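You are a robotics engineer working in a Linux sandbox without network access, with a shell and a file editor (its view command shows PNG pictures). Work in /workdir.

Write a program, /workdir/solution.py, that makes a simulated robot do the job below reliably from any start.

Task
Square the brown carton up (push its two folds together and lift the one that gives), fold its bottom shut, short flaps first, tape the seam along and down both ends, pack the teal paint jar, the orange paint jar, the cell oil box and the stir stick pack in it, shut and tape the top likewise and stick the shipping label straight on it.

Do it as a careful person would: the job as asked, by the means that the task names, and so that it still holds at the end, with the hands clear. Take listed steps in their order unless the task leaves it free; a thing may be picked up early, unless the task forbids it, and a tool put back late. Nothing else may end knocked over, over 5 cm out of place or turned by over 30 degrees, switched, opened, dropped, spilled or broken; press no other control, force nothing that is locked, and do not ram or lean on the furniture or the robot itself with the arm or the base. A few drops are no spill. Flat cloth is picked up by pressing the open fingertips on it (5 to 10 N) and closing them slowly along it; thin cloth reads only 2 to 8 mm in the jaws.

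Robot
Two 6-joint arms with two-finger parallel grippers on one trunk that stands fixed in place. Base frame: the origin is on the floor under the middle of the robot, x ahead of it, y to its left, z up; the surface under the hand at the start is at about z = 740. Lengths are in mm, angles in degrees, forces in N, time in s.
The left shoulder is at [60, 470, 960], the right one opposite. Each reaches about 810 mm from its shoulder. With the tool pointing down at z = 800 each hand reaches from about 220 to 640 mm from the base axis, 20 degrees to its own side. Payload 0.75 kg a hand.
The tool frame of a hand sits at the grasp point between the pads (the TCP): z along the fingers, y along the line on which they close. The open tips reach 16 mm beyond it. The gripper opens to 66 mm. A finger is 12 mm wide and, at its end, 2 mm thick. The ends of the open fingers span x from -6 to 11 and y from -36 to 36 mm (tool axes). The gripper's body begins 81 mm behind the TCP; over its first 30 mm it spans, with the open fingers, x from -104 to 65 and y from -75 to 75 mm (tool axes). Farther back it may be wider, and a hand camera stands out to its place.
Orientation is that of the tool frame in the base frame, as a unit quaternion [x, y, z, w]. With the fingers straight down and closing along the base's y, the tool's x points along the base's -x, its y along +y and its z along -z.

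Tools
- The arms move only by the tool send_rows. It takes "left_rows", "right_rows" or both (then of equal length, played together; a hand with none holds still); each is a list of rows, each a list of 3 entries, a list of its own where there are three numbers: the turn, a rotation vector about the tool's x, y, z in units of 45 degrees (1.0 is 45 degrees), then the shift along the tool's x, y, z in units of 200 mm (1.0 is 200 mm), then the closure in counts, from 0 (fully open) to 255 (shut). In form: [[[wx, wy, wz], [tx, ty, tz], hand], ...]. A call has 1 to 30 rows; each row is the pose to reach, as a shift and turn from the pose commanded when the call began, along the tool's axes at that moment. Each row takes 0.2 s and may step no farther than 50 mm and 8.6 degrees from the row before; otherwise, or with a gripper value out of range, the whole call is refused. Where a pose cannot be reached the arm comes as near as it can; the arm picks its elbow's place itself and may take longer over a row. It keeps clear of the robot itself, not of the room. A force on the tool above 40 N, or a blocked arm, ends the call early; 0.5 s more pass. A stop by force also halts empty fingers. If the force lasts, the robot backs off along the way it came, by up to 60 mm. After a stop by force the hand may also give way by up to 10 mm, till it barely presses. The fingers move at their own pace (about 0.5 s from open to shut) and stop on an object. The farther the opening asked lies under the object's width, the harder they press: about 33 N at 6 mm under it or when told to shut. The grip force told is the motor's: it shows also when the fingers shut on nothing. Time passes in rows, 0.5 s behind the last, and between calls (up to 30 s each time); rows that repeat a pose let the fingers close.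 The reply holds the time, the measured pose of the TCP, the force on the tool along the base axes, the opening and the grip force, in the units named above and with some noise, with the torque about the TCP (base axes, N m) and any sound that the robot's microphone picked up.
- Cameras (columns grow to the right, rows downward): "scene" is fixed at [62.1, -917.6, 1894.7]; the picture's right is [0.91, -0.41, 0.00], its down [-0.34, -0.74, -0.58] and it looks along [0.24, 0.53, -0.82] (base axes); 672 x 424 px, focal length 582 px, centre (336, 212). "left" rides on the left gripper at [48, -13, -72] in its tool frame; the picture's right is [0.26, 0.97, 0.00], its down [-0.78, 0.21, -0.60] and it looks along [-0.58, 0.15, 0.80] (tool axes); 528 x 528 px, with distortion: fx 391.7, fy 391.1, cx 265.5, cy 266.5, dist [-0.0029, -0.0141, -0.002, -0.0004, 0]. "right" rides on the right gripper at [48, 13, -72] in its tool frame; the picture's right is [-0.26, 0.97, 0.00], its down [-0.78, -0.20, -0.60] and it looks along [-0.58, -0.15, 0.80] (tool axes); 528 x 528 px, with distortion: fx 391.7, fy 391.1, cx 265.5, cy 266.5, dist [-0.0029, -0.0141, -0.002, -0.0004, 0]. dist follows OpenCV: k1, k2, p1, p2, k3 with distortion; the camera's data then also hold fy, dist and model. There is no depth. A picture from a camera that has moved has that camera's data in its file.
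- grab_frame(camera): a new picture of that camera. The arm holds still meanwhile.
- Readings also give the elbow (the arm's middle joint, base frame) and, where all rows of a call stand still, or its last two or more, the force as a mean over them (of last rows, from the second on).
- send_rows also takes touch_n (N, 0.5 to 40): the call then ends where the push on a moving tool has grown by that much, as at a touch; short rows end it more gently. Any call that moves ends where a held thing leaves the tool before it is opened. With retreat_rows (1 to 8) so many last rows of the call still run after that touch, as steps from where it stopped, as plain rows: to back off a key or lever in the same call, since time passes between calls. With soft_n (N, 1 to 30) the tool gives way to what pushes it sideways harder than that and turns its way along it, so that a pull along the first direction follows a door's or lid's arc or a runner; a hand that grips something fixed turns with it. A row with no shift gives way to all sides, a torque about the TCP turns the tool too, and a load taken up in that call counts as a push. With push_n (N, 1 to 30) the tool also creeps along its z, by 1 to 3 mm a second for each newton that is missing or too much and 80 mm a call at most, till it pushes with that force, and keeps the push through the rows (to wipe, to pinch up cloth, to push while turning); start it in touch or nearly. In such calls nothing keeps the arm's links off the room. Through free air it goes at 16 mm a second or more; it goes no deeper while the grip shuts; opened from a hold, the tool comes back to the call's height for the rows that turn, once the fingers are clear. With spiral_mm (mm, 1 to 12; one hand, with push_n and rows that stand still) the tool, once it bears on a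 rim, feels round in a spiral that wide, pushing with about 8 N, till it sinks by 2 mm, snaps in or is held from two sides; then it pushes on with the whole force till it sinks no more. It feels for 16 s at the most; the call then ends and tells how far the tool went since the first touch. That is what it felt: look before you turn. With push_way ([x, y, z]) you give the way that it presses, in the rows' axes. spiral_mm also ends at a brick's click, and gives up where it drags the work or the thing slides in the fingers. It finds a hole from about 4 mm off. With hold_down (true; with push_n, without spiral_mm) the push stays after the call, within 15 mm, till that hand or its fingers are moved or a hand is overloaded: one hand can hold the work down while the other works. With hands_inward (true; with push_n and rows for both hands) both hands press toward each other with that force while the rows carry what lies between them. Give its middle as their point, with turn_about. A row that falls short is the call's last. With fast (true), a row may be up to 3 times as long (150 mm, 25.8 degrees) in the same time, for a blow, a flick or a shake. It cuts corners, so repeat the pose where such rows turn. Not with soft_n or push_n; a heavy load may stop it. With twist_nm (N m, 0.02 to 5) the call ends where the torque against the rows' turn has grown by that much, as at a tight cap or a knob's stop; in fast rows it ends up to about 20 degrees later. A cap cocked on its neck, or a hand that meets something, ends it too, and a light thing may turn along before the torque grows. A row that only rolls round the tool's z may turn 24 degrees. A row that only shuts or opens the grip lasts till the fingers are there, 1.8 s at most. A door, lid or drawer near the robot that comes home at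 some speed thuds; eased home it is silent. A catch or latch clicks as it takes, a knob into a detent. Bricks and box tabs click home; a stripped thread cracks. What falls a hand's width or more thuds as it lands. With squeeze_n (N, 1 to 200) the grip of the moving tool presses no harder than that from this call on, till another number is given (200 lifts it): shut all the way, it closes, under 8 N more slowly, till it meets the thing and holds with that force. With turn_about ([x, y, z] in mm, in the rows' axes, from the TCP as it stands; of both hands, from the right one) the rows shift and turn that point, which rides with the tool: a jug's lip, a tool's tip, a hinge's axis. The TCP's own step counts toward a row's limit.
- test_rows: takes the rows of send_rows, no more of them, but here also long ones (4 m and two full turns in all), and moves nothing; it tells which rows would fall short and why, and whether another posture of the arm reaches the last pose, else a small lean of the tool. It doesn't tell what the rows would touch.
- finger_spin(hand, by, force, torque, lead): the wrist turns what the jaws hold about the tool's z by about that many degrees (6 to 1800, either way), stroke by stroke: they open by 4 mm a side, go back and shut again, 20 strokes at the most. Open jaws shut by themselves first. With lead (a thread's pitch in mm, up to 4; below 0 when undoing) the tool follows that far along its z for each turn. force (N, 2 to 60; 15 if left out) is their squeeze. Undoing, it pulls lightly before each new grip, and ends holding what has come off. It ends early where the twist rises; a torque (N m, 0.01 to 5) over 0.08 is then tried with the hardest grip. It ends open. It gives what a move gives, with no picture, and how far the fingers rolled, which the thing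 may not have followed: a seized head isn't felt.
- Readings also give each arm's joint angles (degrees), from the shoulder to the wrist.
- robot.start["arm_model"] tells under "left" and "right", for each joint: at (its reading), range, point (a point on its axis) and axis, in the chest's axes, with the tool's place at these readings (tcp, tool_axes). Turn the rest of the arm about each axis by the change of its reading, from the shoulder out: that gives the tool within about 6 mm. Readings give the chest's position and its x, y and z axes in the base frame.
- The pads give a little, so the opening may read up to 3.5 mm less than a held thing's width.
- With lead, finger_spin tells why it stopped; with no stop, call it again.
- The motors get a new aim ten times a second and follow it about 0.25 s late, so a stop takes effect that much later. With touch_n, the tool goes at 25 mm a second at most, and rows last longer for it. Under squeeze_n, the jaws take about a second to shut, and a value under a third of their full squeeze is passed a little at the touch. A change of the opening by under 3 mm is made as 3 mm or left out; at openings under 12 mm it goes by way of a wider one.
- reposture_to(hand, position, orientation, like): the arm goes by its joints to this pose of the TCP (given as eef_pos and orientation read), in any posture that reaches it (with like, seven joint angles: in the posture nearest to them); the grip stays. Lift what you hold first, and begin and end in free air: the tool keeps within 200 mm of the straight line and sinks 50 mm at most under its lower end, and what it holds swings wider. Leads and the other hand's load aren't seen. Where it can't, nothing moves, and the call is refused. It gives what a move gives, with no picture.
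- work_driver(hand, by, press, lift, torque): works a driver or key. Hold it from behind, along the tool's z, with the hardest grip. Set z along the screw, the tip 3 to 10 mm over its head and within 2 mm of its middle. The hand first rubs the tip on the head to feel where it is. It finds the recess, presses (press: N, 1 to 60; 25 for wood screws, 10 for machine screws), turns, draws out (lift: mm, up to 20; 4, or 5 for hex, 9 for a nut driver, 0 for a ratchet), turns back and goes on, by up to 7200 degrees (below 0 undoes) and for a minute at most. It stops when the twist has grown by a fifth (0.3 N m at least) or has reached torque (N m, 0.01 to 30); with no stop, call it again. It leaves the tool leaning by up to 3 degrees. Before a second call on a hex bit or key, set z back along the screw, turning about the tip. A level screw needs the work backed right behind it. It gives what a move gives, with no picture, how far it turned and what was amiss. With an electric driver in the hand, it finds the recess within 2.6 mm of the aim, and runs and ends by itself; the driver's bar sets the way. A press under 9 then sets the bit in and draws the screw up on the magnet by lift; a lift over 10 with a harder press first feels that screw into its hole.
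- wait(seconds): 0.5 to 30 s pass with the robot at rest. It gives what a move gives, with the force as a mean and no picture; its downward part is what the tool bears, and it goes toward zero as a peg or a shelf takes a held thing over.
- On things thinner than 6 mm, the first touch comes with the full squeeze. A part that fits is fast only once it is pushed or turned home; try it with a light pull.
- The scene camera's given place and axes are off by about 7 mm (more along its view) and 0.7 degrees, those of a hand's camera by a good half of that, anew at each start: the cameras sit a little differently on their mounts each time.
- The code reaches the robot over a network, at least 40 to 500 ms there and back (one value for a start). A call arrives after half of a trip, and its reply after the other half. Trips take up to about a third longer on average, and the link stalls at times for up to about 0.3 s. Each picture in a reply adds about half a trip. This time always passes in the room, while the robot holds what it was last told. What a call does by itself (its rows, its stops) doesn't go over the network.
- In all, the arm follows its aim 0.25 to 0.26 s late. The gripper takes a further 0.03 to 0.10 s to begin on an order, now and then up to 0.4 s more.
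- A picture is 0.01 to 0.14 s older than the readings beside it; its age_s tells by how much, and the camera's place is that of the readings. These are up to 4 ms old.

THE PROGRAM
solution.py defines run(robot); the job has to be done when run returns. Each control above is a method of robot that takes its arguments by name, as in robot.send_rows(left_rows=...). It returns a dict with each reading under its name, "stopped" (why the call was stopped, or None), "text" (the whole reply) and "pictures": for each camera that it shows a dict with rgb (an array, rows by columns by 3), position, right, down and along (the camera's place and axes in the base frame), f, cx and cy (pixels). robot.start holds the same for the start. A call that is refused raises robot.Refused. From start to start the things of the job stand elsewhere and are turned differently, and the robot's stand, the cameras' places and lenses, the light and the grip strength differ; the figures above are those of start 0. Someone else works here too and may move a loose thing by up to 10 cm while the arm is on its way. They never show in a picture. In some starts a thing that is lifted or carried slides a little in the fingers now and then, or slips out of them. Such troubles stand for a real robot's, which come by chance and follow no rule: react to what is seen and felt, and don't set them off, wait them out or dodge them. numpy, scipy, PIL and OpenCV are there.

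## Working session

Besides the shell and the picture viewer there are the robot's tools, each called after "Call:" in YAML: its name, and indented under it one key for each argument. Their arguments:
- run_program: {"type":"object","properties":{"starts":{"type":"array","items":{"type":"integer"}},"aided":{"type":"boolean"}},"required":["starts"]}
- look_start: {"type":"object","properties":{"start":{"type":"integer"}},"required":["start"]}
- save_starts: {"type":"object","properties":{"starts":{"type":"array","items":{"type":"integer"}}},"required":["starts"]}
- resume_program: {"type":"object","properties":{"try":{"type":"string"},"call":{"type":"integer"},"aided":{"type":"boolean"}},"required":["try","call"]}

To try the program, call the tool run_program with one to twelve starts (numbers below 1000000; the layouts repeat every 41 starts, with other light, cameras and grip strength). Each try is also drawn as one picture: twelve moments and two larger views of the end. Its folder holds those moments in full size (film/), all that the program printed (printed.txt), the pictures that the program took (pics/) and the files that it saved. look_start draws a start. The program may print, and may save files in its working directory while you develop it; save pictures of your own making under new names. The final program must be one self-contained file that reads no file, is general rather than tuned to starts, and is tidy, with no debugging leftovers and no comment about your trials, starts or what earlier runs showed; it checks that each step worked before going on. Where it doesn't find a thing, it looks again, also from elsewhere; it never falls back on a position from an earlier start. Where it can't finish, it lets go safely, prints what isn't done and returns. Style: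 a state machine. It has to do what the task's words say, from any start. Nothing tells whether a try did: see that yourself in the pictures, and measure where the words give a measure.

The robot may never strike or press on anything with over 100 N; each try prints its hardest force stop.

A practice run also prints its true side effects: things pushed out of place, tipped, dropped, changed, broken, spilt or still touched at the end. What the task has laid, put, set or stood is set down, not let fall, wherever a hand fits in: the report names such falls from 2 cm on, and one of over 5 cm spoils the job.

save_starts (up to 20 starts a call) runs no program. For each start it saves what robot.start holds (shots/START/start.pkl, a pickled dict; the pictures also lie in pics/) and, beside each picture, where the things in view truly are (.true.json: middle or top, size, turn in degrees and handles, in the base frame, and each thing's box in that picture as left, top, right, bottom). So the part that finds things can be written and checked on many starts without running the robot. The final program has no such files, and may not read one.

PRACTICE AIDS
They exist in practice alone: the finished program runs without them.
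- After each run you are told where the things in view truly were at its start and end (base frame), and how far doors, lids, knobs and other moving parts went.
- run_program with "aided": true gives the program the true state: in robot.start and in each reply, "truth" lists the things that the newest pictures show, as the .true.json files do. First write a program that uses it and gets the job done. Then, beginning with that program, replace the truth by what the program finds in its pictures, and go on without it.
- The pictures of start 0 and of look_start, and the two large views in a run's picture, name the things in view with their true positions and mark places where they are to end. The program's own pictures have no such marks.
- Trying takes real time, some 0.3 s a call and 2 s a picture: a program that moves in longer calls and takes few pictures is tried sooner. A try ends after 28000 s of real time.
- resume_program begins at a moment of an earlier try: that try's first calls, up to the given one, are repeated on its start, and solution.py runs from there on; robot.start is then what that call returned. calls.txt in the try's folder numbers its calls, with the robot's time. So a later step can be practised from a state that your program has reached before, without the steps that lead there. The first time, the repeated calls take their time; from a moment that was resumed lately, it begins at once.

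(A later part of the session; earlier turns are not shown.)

```bash
cd /workdir; ls; ls dev; ls runs | tail -5
```

```text
dev
pics
runs
shots
solution.py
start0
__pycache__
a.png
b.png
ba.py
calrun.py
cam.py
dry.py
fitk.py
fr.py
id.py
kin.py
last.sh
layouts.py
lib.py
log.sh
m0.png
m18.png
m2.py
m25.png
m9.png
mont.py
pm.py
reg.py
s1.py
seq.py
tab.py
052_start7
053_start7
054_start0
054_start12
054_start7
```

```bash
cd /workdir; cat dev/kin.py; cat dev/lib.py
```

```text
import numpy as np
from scipy.spatial.transform import Rotation as Rot
def rot(axis,deg):
    return Rot.from_rotvec(np.asarray(axis,float)/np.linalg.norm(axis)*np.radians(deg)).as_matrix()
def Rx(a):
    c,s=np.cos(np.radians(a)),np.sin(np.radians(a)); return np.array([[1,0,0],[0,c,-s],[0,s,c]])
def Ry(a):
    c,s=np.cos(np.radians(a)),np.sin(np.radians(a)); return np.array([[c,0,s],[0,1,0],[-s,0,c]])
def Rz(a):
    c,s=np.cos(np.radians(a)),np.sin(np.radians(a)); return np.array([[c,-s,0],[s,c,0],[0,0,1]])
DOWN=np.diag([-1.,1,-1])
UP=np.array([0,0,1.])
def V(*a): return np.array(a,float)
def unit(v): return np.asarray(v,float)/np.linalg.norm(v)
def aim(az,dip,roll=0):
    "tool pointing toward azimuth az, dip degrees below level; roll 0: camera below / block above"
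    return Rz(az)@Ry(dip-90)@DOWN@Rz(roll)
def frame(z,x=None,y=None):
    z=unit(z)
    if x is not None:
        x=unit(x-z*(z@x)); return np.c_[x,np.cross(z,x),z]
    y=unit(y-z*(z@y)); return np.c_[np.cross(y,z),y,z]
SH={'left':V(60,470,960),'right':V(60,-470,960)}
SG={'left':-1,'right':1}
L1,L2,L3,OFF=305.94,300.,199.9,11.31
LO=V(-175,-104,2,-175,-105,-175); HI=V(175,70,178,175,126,175)
T0=Ry(-90)@DOWN
def chain(h,q):
    s=SG[h]
    A=Rz(s*q[0]); B=A@Ry(q[1]); e=SH[h]+B@V(60,0,300)
    C=B@Ry(q[2]-90); w=e+C@V(L2,0,0)
    D=C@Rx(s*q[3]); E=D@Ry(q[4]); F=E@Rx(s*q[5])
    return e,w,w+F@V(L3,0,0),F@T0,(A,B,C,D,E,F)
def fk(h,q):
    c=chain(h,q); return c[2],c[3]
def ik(h,p,R):
    s=SG[h]; w=p-L3*R[:,2]-SH[h]
    r=np.hypot(w[0],w[1]); d=np.linalg.norm(w)
    c=(d*d-L1*L1-L2*L2)/(2*L1*L2)
    if abs(c)>1: return []
    bend=np.degrees(np.arccos(c))
    el=np.degrees(np.arctan2(w[2],r)+np.arctan2(L2*np.sin(np.radians(bend)),L1+L2*c))
    q1=s*np.degrees(np.arctan2(w[1],w[0])); q2=90-OFF-el; q3=bend+OFF
    M=(Rz(s*q1)@Ry(q2+q3-90)).T@R@T0.T
    out=[]
    for sg in (1,-1):
        q5=sg*np.degrees(np.arccos(np.clip(M[0,0],-1,1)))
        q4=np.degrees(np.arctan2(sg*M[1,0],-sg*M[2,0])); q6=np.degrees(np.arctan2(sg*M[0,1],sg*M[0,2]))
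        q=V(q1,q2,q3,s*q4,q5,s*q6)
        if (q>=LO).all() and (q<=HI).all(): out.append(q)
    return out
def jac(h,q):
    e,w,p,R,(A,B,C,D,E,F)=chain(h,q); s=SG[h]
    ax=[s*UP,A[:,1],A[:,1],s*C[:,0],D[:,1],s*E[:,0]]; pt=[SH[h],SH[h],e,w,w,w]
    return np.array([np.r_[np.cross(a,(p-o)/1000),a] for a,o in zip(ax,pt)]).T
def q6(j): return np.delete(np.array(j,float),2)
if __name__=='__main__':
    import pickle
    for s in (0,5,27):
        d=pickle.load(open(f'/workdir/shots/{s}/start.pkl','rb'))
        for h in SH:
            q=q6(d[h+'_joint angles']); p,R=fk(h,q); Rm=Rot.from_quat(d[h+'_orientation']).as_matrix()
            print(h,(p-d[h+'_eef_pos']).round(1),Rot.from_matrix(R@Rm.T).as_rotvec(degrees=True).round(2),[x.round(1) for x in ik(h,np.array(d[h+'_eef_pos']),Rm)],q)
    print(fk('right',V(24.6,-2.6,107.5,-12.5,52.8,30.2)),Rot.from_quat([0,0.976,0.002,0.216]).as_matrix())
import numpy as np, pickle, glob, os, json
from kin import *
np.set_printoptions(precision=1,suppress=True,linewidth=200)
H=('left','right')
def rv(R): return Rot.from_matrix(R).as_rotvec(degrees=True)
def mat(v): return Rot.from_rotvec(v,degrees=True).as_matrix()
def key(r): return (r.get('t'),tuple(r['left_eef_pos']),tuple(r['right_eef_pos']))
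def P(*a):
    with open('log.txt','a') as f: print(*a,file=f)
class Bot:
    def __init__(s,robot):
        s.robot=robot; r=s.r=robot.start; s.n=0; s.mem={}; s.T={}; s.log={}; s.verbose=True
        s.cmd={h:s.pose(h) for h in H}; s.g={h:0 for h in H}
        if r['t']>0:
            best=(1e9,None,None); k0=key(r)
            for f in sorted(glob.glob('/workdir/runs/*/states.pkl'),reverse=True)[:60]:
                try: L=pickle.load(open(f,'rb'))
                except Exception: continue
                for k,v in L.items():
                    d=abs(k[0]-k0[0])*2+np.abs(V(*k[1],*k[2])-V(*k0[1],*k0[2])).sum()
                    if d<best[0]-1e-6: best=(d,f,v)
            s.cmd,s.g,s.mem,s.n,s.T=pickle.loads(best[2]); P('resumed from',best[1],s.n,'dist %.1f'%best[0])
        s.truth(r)
    def truth(s,r):
        for t in r.get('truth') or []:
            t['n']=s.n; s.T[t['name'].replace('brown carton ','')]=t
    def save(s):
        with open('moves.jsonl','a') as f: f.write(json.dumps(dict(n=s.n,cmd={h:[s.cmd[h][0].tolist(),s.cmd[h][1].tolist()] for h in H},r={k:v for k,v in s.r.items() if k.startswith(H) or k in('t','stopped','truth')}))+'\n')
        s.log[key(s.r)]=pickle.dumps((s.cmd,s.g,s.mem,s.n,s.T)); pickle.dump(s.log,open('states.pkl','wb'))
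    def pose(s,h): return np.array(s.r[h+'_eef_pos'],float),Rot.from_quat(s.r[h+'_orientation']).as_matrix()
    def q(s,h): return q6(s.r[h+'_joint angles'])
    def F(s,h): return np.array(s.r[h+'_ft_force'])
    def look(s,*cams):
        out=[]
        for c in cams:
            r=s.robot.grab_frame(camera=c); s.n+=1; s.truth(r); out.append(r['pictures'][c])
            with open('looks.jsonl','a') as f: f.write(json.dumps(dict(n=s.n,cam=c,r={k:v for k,v in s.r.items() if k.startswith(H) or k=='t'},truth=r.get('truth')))+'\n')
            import cv2; cv2.imwrite(f'L{s.n:03d}_{c}.png',out[-1]['rgb'][:,:,::-1])
            json.dump({k:(np.asarray(v).tolist()) for k,v in out[-1].items() if k!='rgb'},open(f'L{s.n:03d}_{c}.json','w'))
        return out[0] if len(out)==1 else out
    def angles(s):
        T={n:t for n,t in s.T.items() if t['n']==s.n}
        g=lambda n:('%d'%T[n]['now'] if n in T else '-')
        w=[T[n]['now'] if n!='back wall' else 180-T[n]['now'] for n in ('left wall','right wall','back wall') if n in T]
        o='W'+('%d'%w[0] if w else '-')
        for e in ('bottom','top'): o+=' '+e[0].upper()+':'+','.join(g(f'{a} {e} flap') for a in ('left','right','front','back'))
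        if 'inside' in T: o+=' in'+str([int(x) for x in T['inside']['top']+[T['inside']['yaw']]]).replace(' ','')
        return o
    def report(s,hands):
        if not s.verbose: return
        r=s.r
        for h in hands:
            p,R=s.pose(h)
            P(f"#{s.n} {h[0]} p{p.round().astype(int)} e{(p-s.cmd[h][0]).round().astype(int)} F{s.F(h).round().astype(int)} g{r[h+'_finger_gap']:.0f}",s.angles(), (r['stopped'] or '')[:70])
        extra={k:v for k,v in r.items() if not k.startswith(('left_','right_','left joints','right joints','chest','stop')) and k not in('stopped','text','t','truth','pictures','heard')}
        if extra: P('    ',extra)
    def wait(s,t=0.5):
        s.r=s.robot.wait(seconds=t); s.n+=1; s.truth(s.r); s.save()
    def go(s,left=None,right=None,mm=30,deg=7,hold=0,**kw):
        "left/right: list of waypoints (p,R[,grip]); equal counts; None entries keep"
        W={h:w for h,w in (('left',left),('right',right)) if w is not None}
        W={h:([w] if isinstance(w,tuple) else w) for h,w in W.items()}
        cur={h:(*s.cmd[h],s.g[h]) for h in W}; seq={h:[] for h in W}
        for i in range(max(len(w) for w in W.values())):
            nxt={}
            for h in W:
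                w=W[h][min(i,len(W[h])-1)]
                nxt[h]=(cur[h][0] if w[0] is None else np.array(w[0],float),cur[h][1] if w[1] is None else w[1],w[2] if len(w)>2 else cur[h][2])
            n=max(1,int(np.ceil(max(max(np.linalg.norm(nxt[h][0]-cur[h][0])/mm,np.linalg.norm(rv(cur[h][1].T@nxt[h][1]))/deg) for h in W)-1e-6)))
            for h in W:
                v=rv(cur[h][1].T@nxt[h][1])
                for k in range(1,n+1): seq[h].append((cur[h][0]+(nxt[h][0]-cur[h][0])*k/n,cur[h][1]@mat(v*k/n),nxt[h][2]))
            cur=nxt
        for h in W: seq[h]+= [seq[h][-1]]*hold
        N=len(seq[h])
        for h in W:
            q=s.q(h); worst=(1e9,)
            for k,(p,R,g) in enumerate(seq[h]):
                sol=ik(h,p,R)
                qn=min(sol,key=lambda x:np.abs(x-q).sum()) if sol else None
                if qn is None or (np.abs(qn-q).max()>60 and abs(q[4])>6): raise RuntimeError(f'{h} row {k}/{N} unreachable from {q} p={p} sol={sol}')
                q=qn
                c=clear(h,q)
                if c[0]<worst[0]: worst=(*c,k,p.round())
            if worst[0]<8: P('!LOW',h,s.n+1,worst)
        for a in range(0,N,30):
            args={}
            for h in W:
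                p0,R0=s.cmd[h]
                args[h+'_rows']=[[(rv(R0.T@R)/45).tolist(),(R0.T@(p-p0)/200).tolist(),int(g)] for p,R,g in seq[h][a:a+30]]
            s.r=s.robot.send_rows(**args,**kw); s.n+=1; s.truth(s.r)
            for h in W:
                p,R,g=seq[h][a:a+30][-1]; s.g[h]=g
                s.cmd[h]=(p,R)
                if s.r['stopped'] or 'push_n' in kw or 'soft_n' in kw:
                    pm,Rm=s.pose(h); s.cmd[h]=(pm,Rm if np.linalg.norm(rv(Rm.T@R))>3 else R)
            s.save(); s.report(W)
            if s.r.get('heard'): P('    heard',s.n,s.r['heard'])
            if s.r['stopped']: return False
        return True
    def move(s,h,p=None,R=None,g=None,**kw):
        return s.go(**{h:(p,R,s.g[h] if g is None else g)},**kw)
    def settle(s,**goal):
        s.go(**{h:(s.cmd[h][0]+p-s.pose(h)[0],R@s.pose(h)[1].T@s.cmd[h][1]) for h,(p,R) in goal.items()})
    def reach(s,h,p,R=None,g=None,**kw):
        R=s.cmd[h][1] if R is None else R
        s.move(h,p,R,g,**kw); s.settle(**{h:(np.array(p,float),R)})
    def by(s,h,d,R=None,**kw): return s.move(h,s.cmd[h][0]+V(*d),R,**kw)
    def grip(s,h,g,**kw): return s.go(**{h:(None,None,g)},hold=2,**kw)
    def jpath(s,h,p,R,pick=None):
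        q0=min(ik(h,*s.cmd[h]),key=lambda q:np.abs(q-s.q(h)).sum())
        sol=ik(h,np.array(p,float),R)
        if pick is not None: sol=[q for q in sol if np.sign(q[4])==pick]
        q1=min(sol,key=lambda q:np.abs(q-q0).sum())
        n=int(np.abs(q1-q0).max()/4)+1
        return [fk(h,q0+(q1-q0)*k/n) for k in range(1,n+1)]
    def jmove(s,h,p,R,pick=None,**kw): return s.go(**{h:s.jpath(h,p,R,pick)},**kw)
def cframe(b):
    t=b.T['inside']; y=t['yaw']; u=Rz(y)@V(1,0,0); w=Rz(y)@V(0,1,0)
    c=V(*t['top'])+44.5*w; c[2]=740
    return c,u,w,y
def tip(p,R,x=0,z=16): return np.array(p,float)-R@V(x,0,z)
KJ=V(72,450,370,65,150,20)
def loaded(b,h,p,R,F):
    q=min(ik(h,p,R),key=lambda x:np.abs(x-b.q(h)).sum())
    return fk(h,q+np.degrees(jac(h,q)[:3].T@F/KJ))
CAMP={'left':V(48,-13,-72),'right':V(48,13,-72)}
CAMA={'left':unit(V(-.58,.15,.80)),'right':unit(V(-.58,-.15,.80))}
def campose(h,target,R,dist):
    "TCP pose with orientation R whose camera has target on its axis at dist"
    return V(*target)-R@(CAMP[h]+CAMA[h]*dist),R
def gun(b,h='right'):
    t=b.T['red tape gun']; p,R=b.pose(h)
    hd=V(*t['handles'][0]); c=V(*t['centre'])
    P('   gun n',t['n'],'c',c,'yaw',t['yaw'],'tilt',t['tilt'],'in tool: handle',R.T@(hd-p),'centre',R.T@(c-p),'size',t['size'])
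def attitude(t,e):
    "gun axes for travel azimuth t and handle elevation e"
    t=Rz(t)@V(1,0,0); c,s=np.cos(np.radians(e)),np.sin(np.radians(e))
    return np.c_[-c*t-s*UP,-s*t+c*UP,np.cross(UP,t)]
def gunpose(b,roller,G):
    return V(*roller)-G@b.mem['roller'],G@b.mem['grip']
def takegun(b,hd,y,dip=55,fw=40,roll=180,dz=-2):
    gx=Rz(y)@V(1,0,0); R=aim(y,dip,roll); p=hd+gx*fw+UP*dz
    for d in (0,3,-3,6,-6,9,-9,12,-12,15,-15):
        R=aim(y+d,dip,roll); br=branches('right',[(p+UP*110,R),(p,R)])
        if br and br[0][0]>3: break
    P('!  gun yaw offset',d)
    enter(b,'right',[(p+UP*110,R),(p,R)]); b.look('right')
    b.reach('right',p+UP*25,R); b.look('right'); track(b,right=[(p+UP*10,R),(p,R)]); b.grip('right',255)
    b.mem['roller']=V(236-fw,-35,-dz); b.mem['grip']=aim(0,dip-20,roll); b.mem['gunhome']=(p,R)
    b.by('right',(0,0,110),mm=15)
def true_roller(b):
    "true roller middle and gun axes from the truth's centre, handle and tilt"
    t=b.T['red tape gun']; hd=V(*t['handles'][0]); c=V(*t['centre']); d=unit(c-hd)
    G0=b.pose('right')[1]@b.mem['grip'].T
    gz=unit(G0[:,2]-d*(d@G0[:,2])); G=frame(gz,d)@Rz(-10.2)
    return hd+G@V(236,-35,0),G
def gunlog(b):
    r,G=true_roller(b); p,R=b.pose('right'); G0=R@b.mem['grip'].T; t=b.T['red tape gun']
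    P('     roller',r.round(),'off',(r-p-G0@b.mem['roller']).round(),'turn',rv(G0.T@G).round(1),'tilt',t['tilt'],'age',b.n-t['n'])
def dense(poses,mm=25,deg=6):
    out=[poses[0][:2]]
    for p,R,*_ in poses[1:]:
        p0,R0=out[-1]; v=rv(R0.T@R); n=max(1,int(np.ceil(max(np.linalg.norm(p-p0)/mm,np.linalg.norm(v)/deg))))
        out+=[(p0+(p-p0)*k/n,R0@mat(v*k/n)) for k in range(1,n+1)]
    return out
def branches(h,poses):
    "[(margin, joint path)] for each wrist branch that can follow the poses"
    D=dense(poses); res=[]
    for q in ik(h,*D[0]):
        Q=[q]
        for p,R in D[1:]:
            s=ik(h,p,R)
            if not s: Q=None; break
            q=min(s,key=lambda x:np.abs(x-Q[-1]).sum())
            if np.abs(q-Q[-1]).max()>45: Q=None; break
            Q.append(q)
        if Q: Q=np.array(Q); res.append((min((Q-LO).min(),(HI-Q).min()),Q))
    return sorted(res,key=lambda r:-r[0])
def qmove(b,h,q1,**kw):
    q0=min(ik(h,*b.cmd[h]),key=lambda q:np.abs(q-b.q(h)).sum()); n=int(np.abs(q1-q0).max()/4)+1
    path=[fk(h,q0+(q1-q0)*k/n) for k in range(1,n+1)]
    P('   qmove',h,q0.round(),q1.round(),'low %.0f'%min(p[2] for p,R in path))
    if h=='right' and 'roller' in b.mem: P('!  roller path',[(p+R@b.mem['grip'].T@b.mem['roller']).round().astype(int).tolist() for p,R in path[::max(1,n//5)]])
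    ok=b.go(**{h:path},**kw)
    if np.abs(b.q(h)-q1).max()>15: P('   WRONG BRANCH',b.q(h))
    return ok
def enter(b,h,*options):
    "joint move to the first pose of the option with the best joint margin"
    c=[(m,i,Q) for i,o in enumerate(options) for m,Q in branches(h,o)]
    if not c: raise RuntimeError(f'{h}: no branch')
    m,i,Q=max(c,key=lambda x:min(x[0],15)-.02*np.abs(x[2][0]-b.q(h)).sum())
    P('   enter',h,'option',i,'margin %.0f'%m,Q.min(0).round(),Q.max(0).round())
    qmove(b,h,Q[0]); return options[i]
def parts(b): P('    ',{k.replace(' wall',''):[int(x) for x in v['centre']] for k,v in b.T.items() if 'wall' in k and v['n']==b.n})
def showq(h,poses):
    for p,R,*_ in poses: P('!',p.round(),[q.round() for q in ik(h,p,R)])

def corners(x,y,z): return [(a,b,c) for a in x for b in y for c in z]
BODY=np.array(corners((-22,22),(-75,0,75),(-111,-81))+corners((-104,),(-25,25),(-130,-81))+corners((65,),(-28,28),(-111,-81))+corners((-32,32),(-42,42),(-140,-180,-220)),float)
def clear(h,q):
    e,w,p,R,_=chain(h,q)
    pts=np.vstack([p+BODY@R.T,[e+(w-e)*t-UP*32 for t in (0,.5,.75,1)]])
    dx,dz=pts[:,0]-197,pts[:,2]-835
    plat=np.where((dx>0)&(dz>0),np.hypot(dx,dz),np.maximum(dx,dz))
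    tab=pts[:,2]-740
    return min((round(plat.min()),'platform'),(round(tab.min()),'table'))
def flap(b,name):
    "pivot, direction along wall (outward of the tube end), inward normal of a flap"
    t=b.T[name+' flap']; pv=V(*t['pivot']); ax=unit(V(*t['axis'])); d=V(*t['centre'])-pv; d=unit(d-ax*(d@ax))
    d0=rot(ax,-t['now'])@d
    return pv,d0,np.cross(ax,d0),ax
def near(h,p,R,q):
    s=ik(h,p,R)
    if not s: raise RuntimeError(f'{h} cannot reach {p}')
    return min(s,key=lambda x:np.abs(x-q).sum())
def push(b,h):
    "force that the hand exerts, from the joints' deflection"
    q=b.q(h); dq=np.radians(near(h,*b.cmd[h],q)-q); J=jac(h,q)[:3]
    return np.linalg.solve((J/KJ)@J.T,J@dq)
def track(b,gain=.7,fmax=24,mm=20,deg=6,each=None,**W):
    "follow poses one call each; the command leads by the integrated error; a hand that bears fmax stays"
    off={h:near(h,*b.cmd[h],b.q(h))-b.q(h) for h in W}; live=list(W)
    for i in range(max(map(len,W.values()))):
        goal={h:near(h,*W[h][min(i,len(W[h])-1)][:2],b.q(h)) for h in live}
        v=b.verbose; b.verbose=False
        ok=b.go(**{h:fk(h,goal[h]+off[h]) for h in live},mm=mm,deg=deg); b.verbose=v
        o=f'#{b.n}'
        for h in list(live):
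            off[h]=off[h]+gain*(goal[h]-b.q(h))
            o+=f" {h[0]} e{(b.pose(h)[0]-fk(h,goal[h])[0]).round().astype(int)} F{b.F(h).round().astype(int)}"
            if np.linalg.norm(b.F(h))>fmax: live.remove(h)
        if v: P(o,b.angles(),(b.r['stopped'] or '')[:60])
        if not ok or not live: return False
        if each and each(i): break
    return True
def box(b):
    "centre on the table, across (to the far side) and along (to the left) of a standing carton"
    t=b.T['inside']; ey=-Rz(t['yaw'])@V(1,0,0)
    if ey[1]<0: ey=-ey
    return V(*t['top'][:2],740),np.cross(ey,UP),ey
def az(v): return np.degrees(np.arctan2(v[1],v[0]))
def longpinch(B,h,side,a,zh,r=58,inset=14,lean=25,flip=1):
    "pose pinching the long flap on side (+1 far) at the hand's end, flap folded by a"
    c,ex,ey=B; e=-ey if h=='left' else ey; t=np.radians(a); n=-side*ex
    d=np.cos(t)*UP+np.sin(t)*n; z=np.cos(np.radians(lean))*e-np.sin(np.radians(lean))*d
    return c+side*77*ex-e*(103-inset)+UP*(zh-740)+r*d,frame(z,x=-flip*d)
def shortpush(B,h,a,zh,s,roll=90):
    c,ex,ey=B; n=-ey if h=='left' else ey; t=np.radians(a)
    R=aim(az(n),np.interp(a,[0,60,140],[45,55,78]),roll); r=np.interp(a,[60,140],[58,50])
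    return tip(c-107*n+s*ex+UP*(zh-744)+r*(np.cos(t)*UP+np.sin(t)*n)-4*(np.cos(t)*n-np.sin(t)*UP),R),R
def back(P_,d): return P_[0]-P_[1][:,2]*d,P_[1]
def longpush(B,h,side,a,zh,r=58,dip=42,roll=0,s=0):
    c,ex,ey=B; t=np.radians(a); n=-side*ex; R=aim(az(-ey if h=='left' else ey)+30,dip,roll)
    return tip(c+side*77*ex+s*ey+UP*(zh-740)+r*(np.cos(t)*UP+np.sin(t)*n)-5*(np.cos(t)*n-np.sin(t)*UP),R),R

def seam(b,t0):
    "centre on the table, travel direction nearest to azimuth t0, and the direction to its right"
    t=b.T['inside']; T=Rz(t['yaw'])@V(1,0,0)
    if T@Rz(t0)@V(1,0,0)<0: T=-T
    return V(*t['top'][:2],740),T,np.cross(T,UP)
def tapepose(b,S,T,s,z,e,lag,n=0):
    "hand pose for the roller at s along and z above the first corner S, gun elevation e, wrist wound on by lag"
    r=S+T*s+UP*z+np.cross(T,UP)*n-b.mem.get('off',0)
    return r-attitude(az(T),e)@b.mem['roller'],attitude(az(T),e+lag)@b.mem['grip']
def tapelog(b,S,T):
    r,G=true_roller(b); p,R=b.pose('right'); G0=R@b.mem['grip'].T; N=np.cross(T,UP); A=np.c_[T,N,UP]
    P('     #%d roller snz'%b.n,(A.T@(r-S)).round(),'e %.0f'%np.degrees(np.arctan2(-G[2,0],-G[:,0]@T)),'turn',rv(G0.T@G).round(1),'F',(A.T@b.F('right')).round(),'gap',b.r['right_finger_gap'],b.angles()[:17],b.angles().split('in')[-1])
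```

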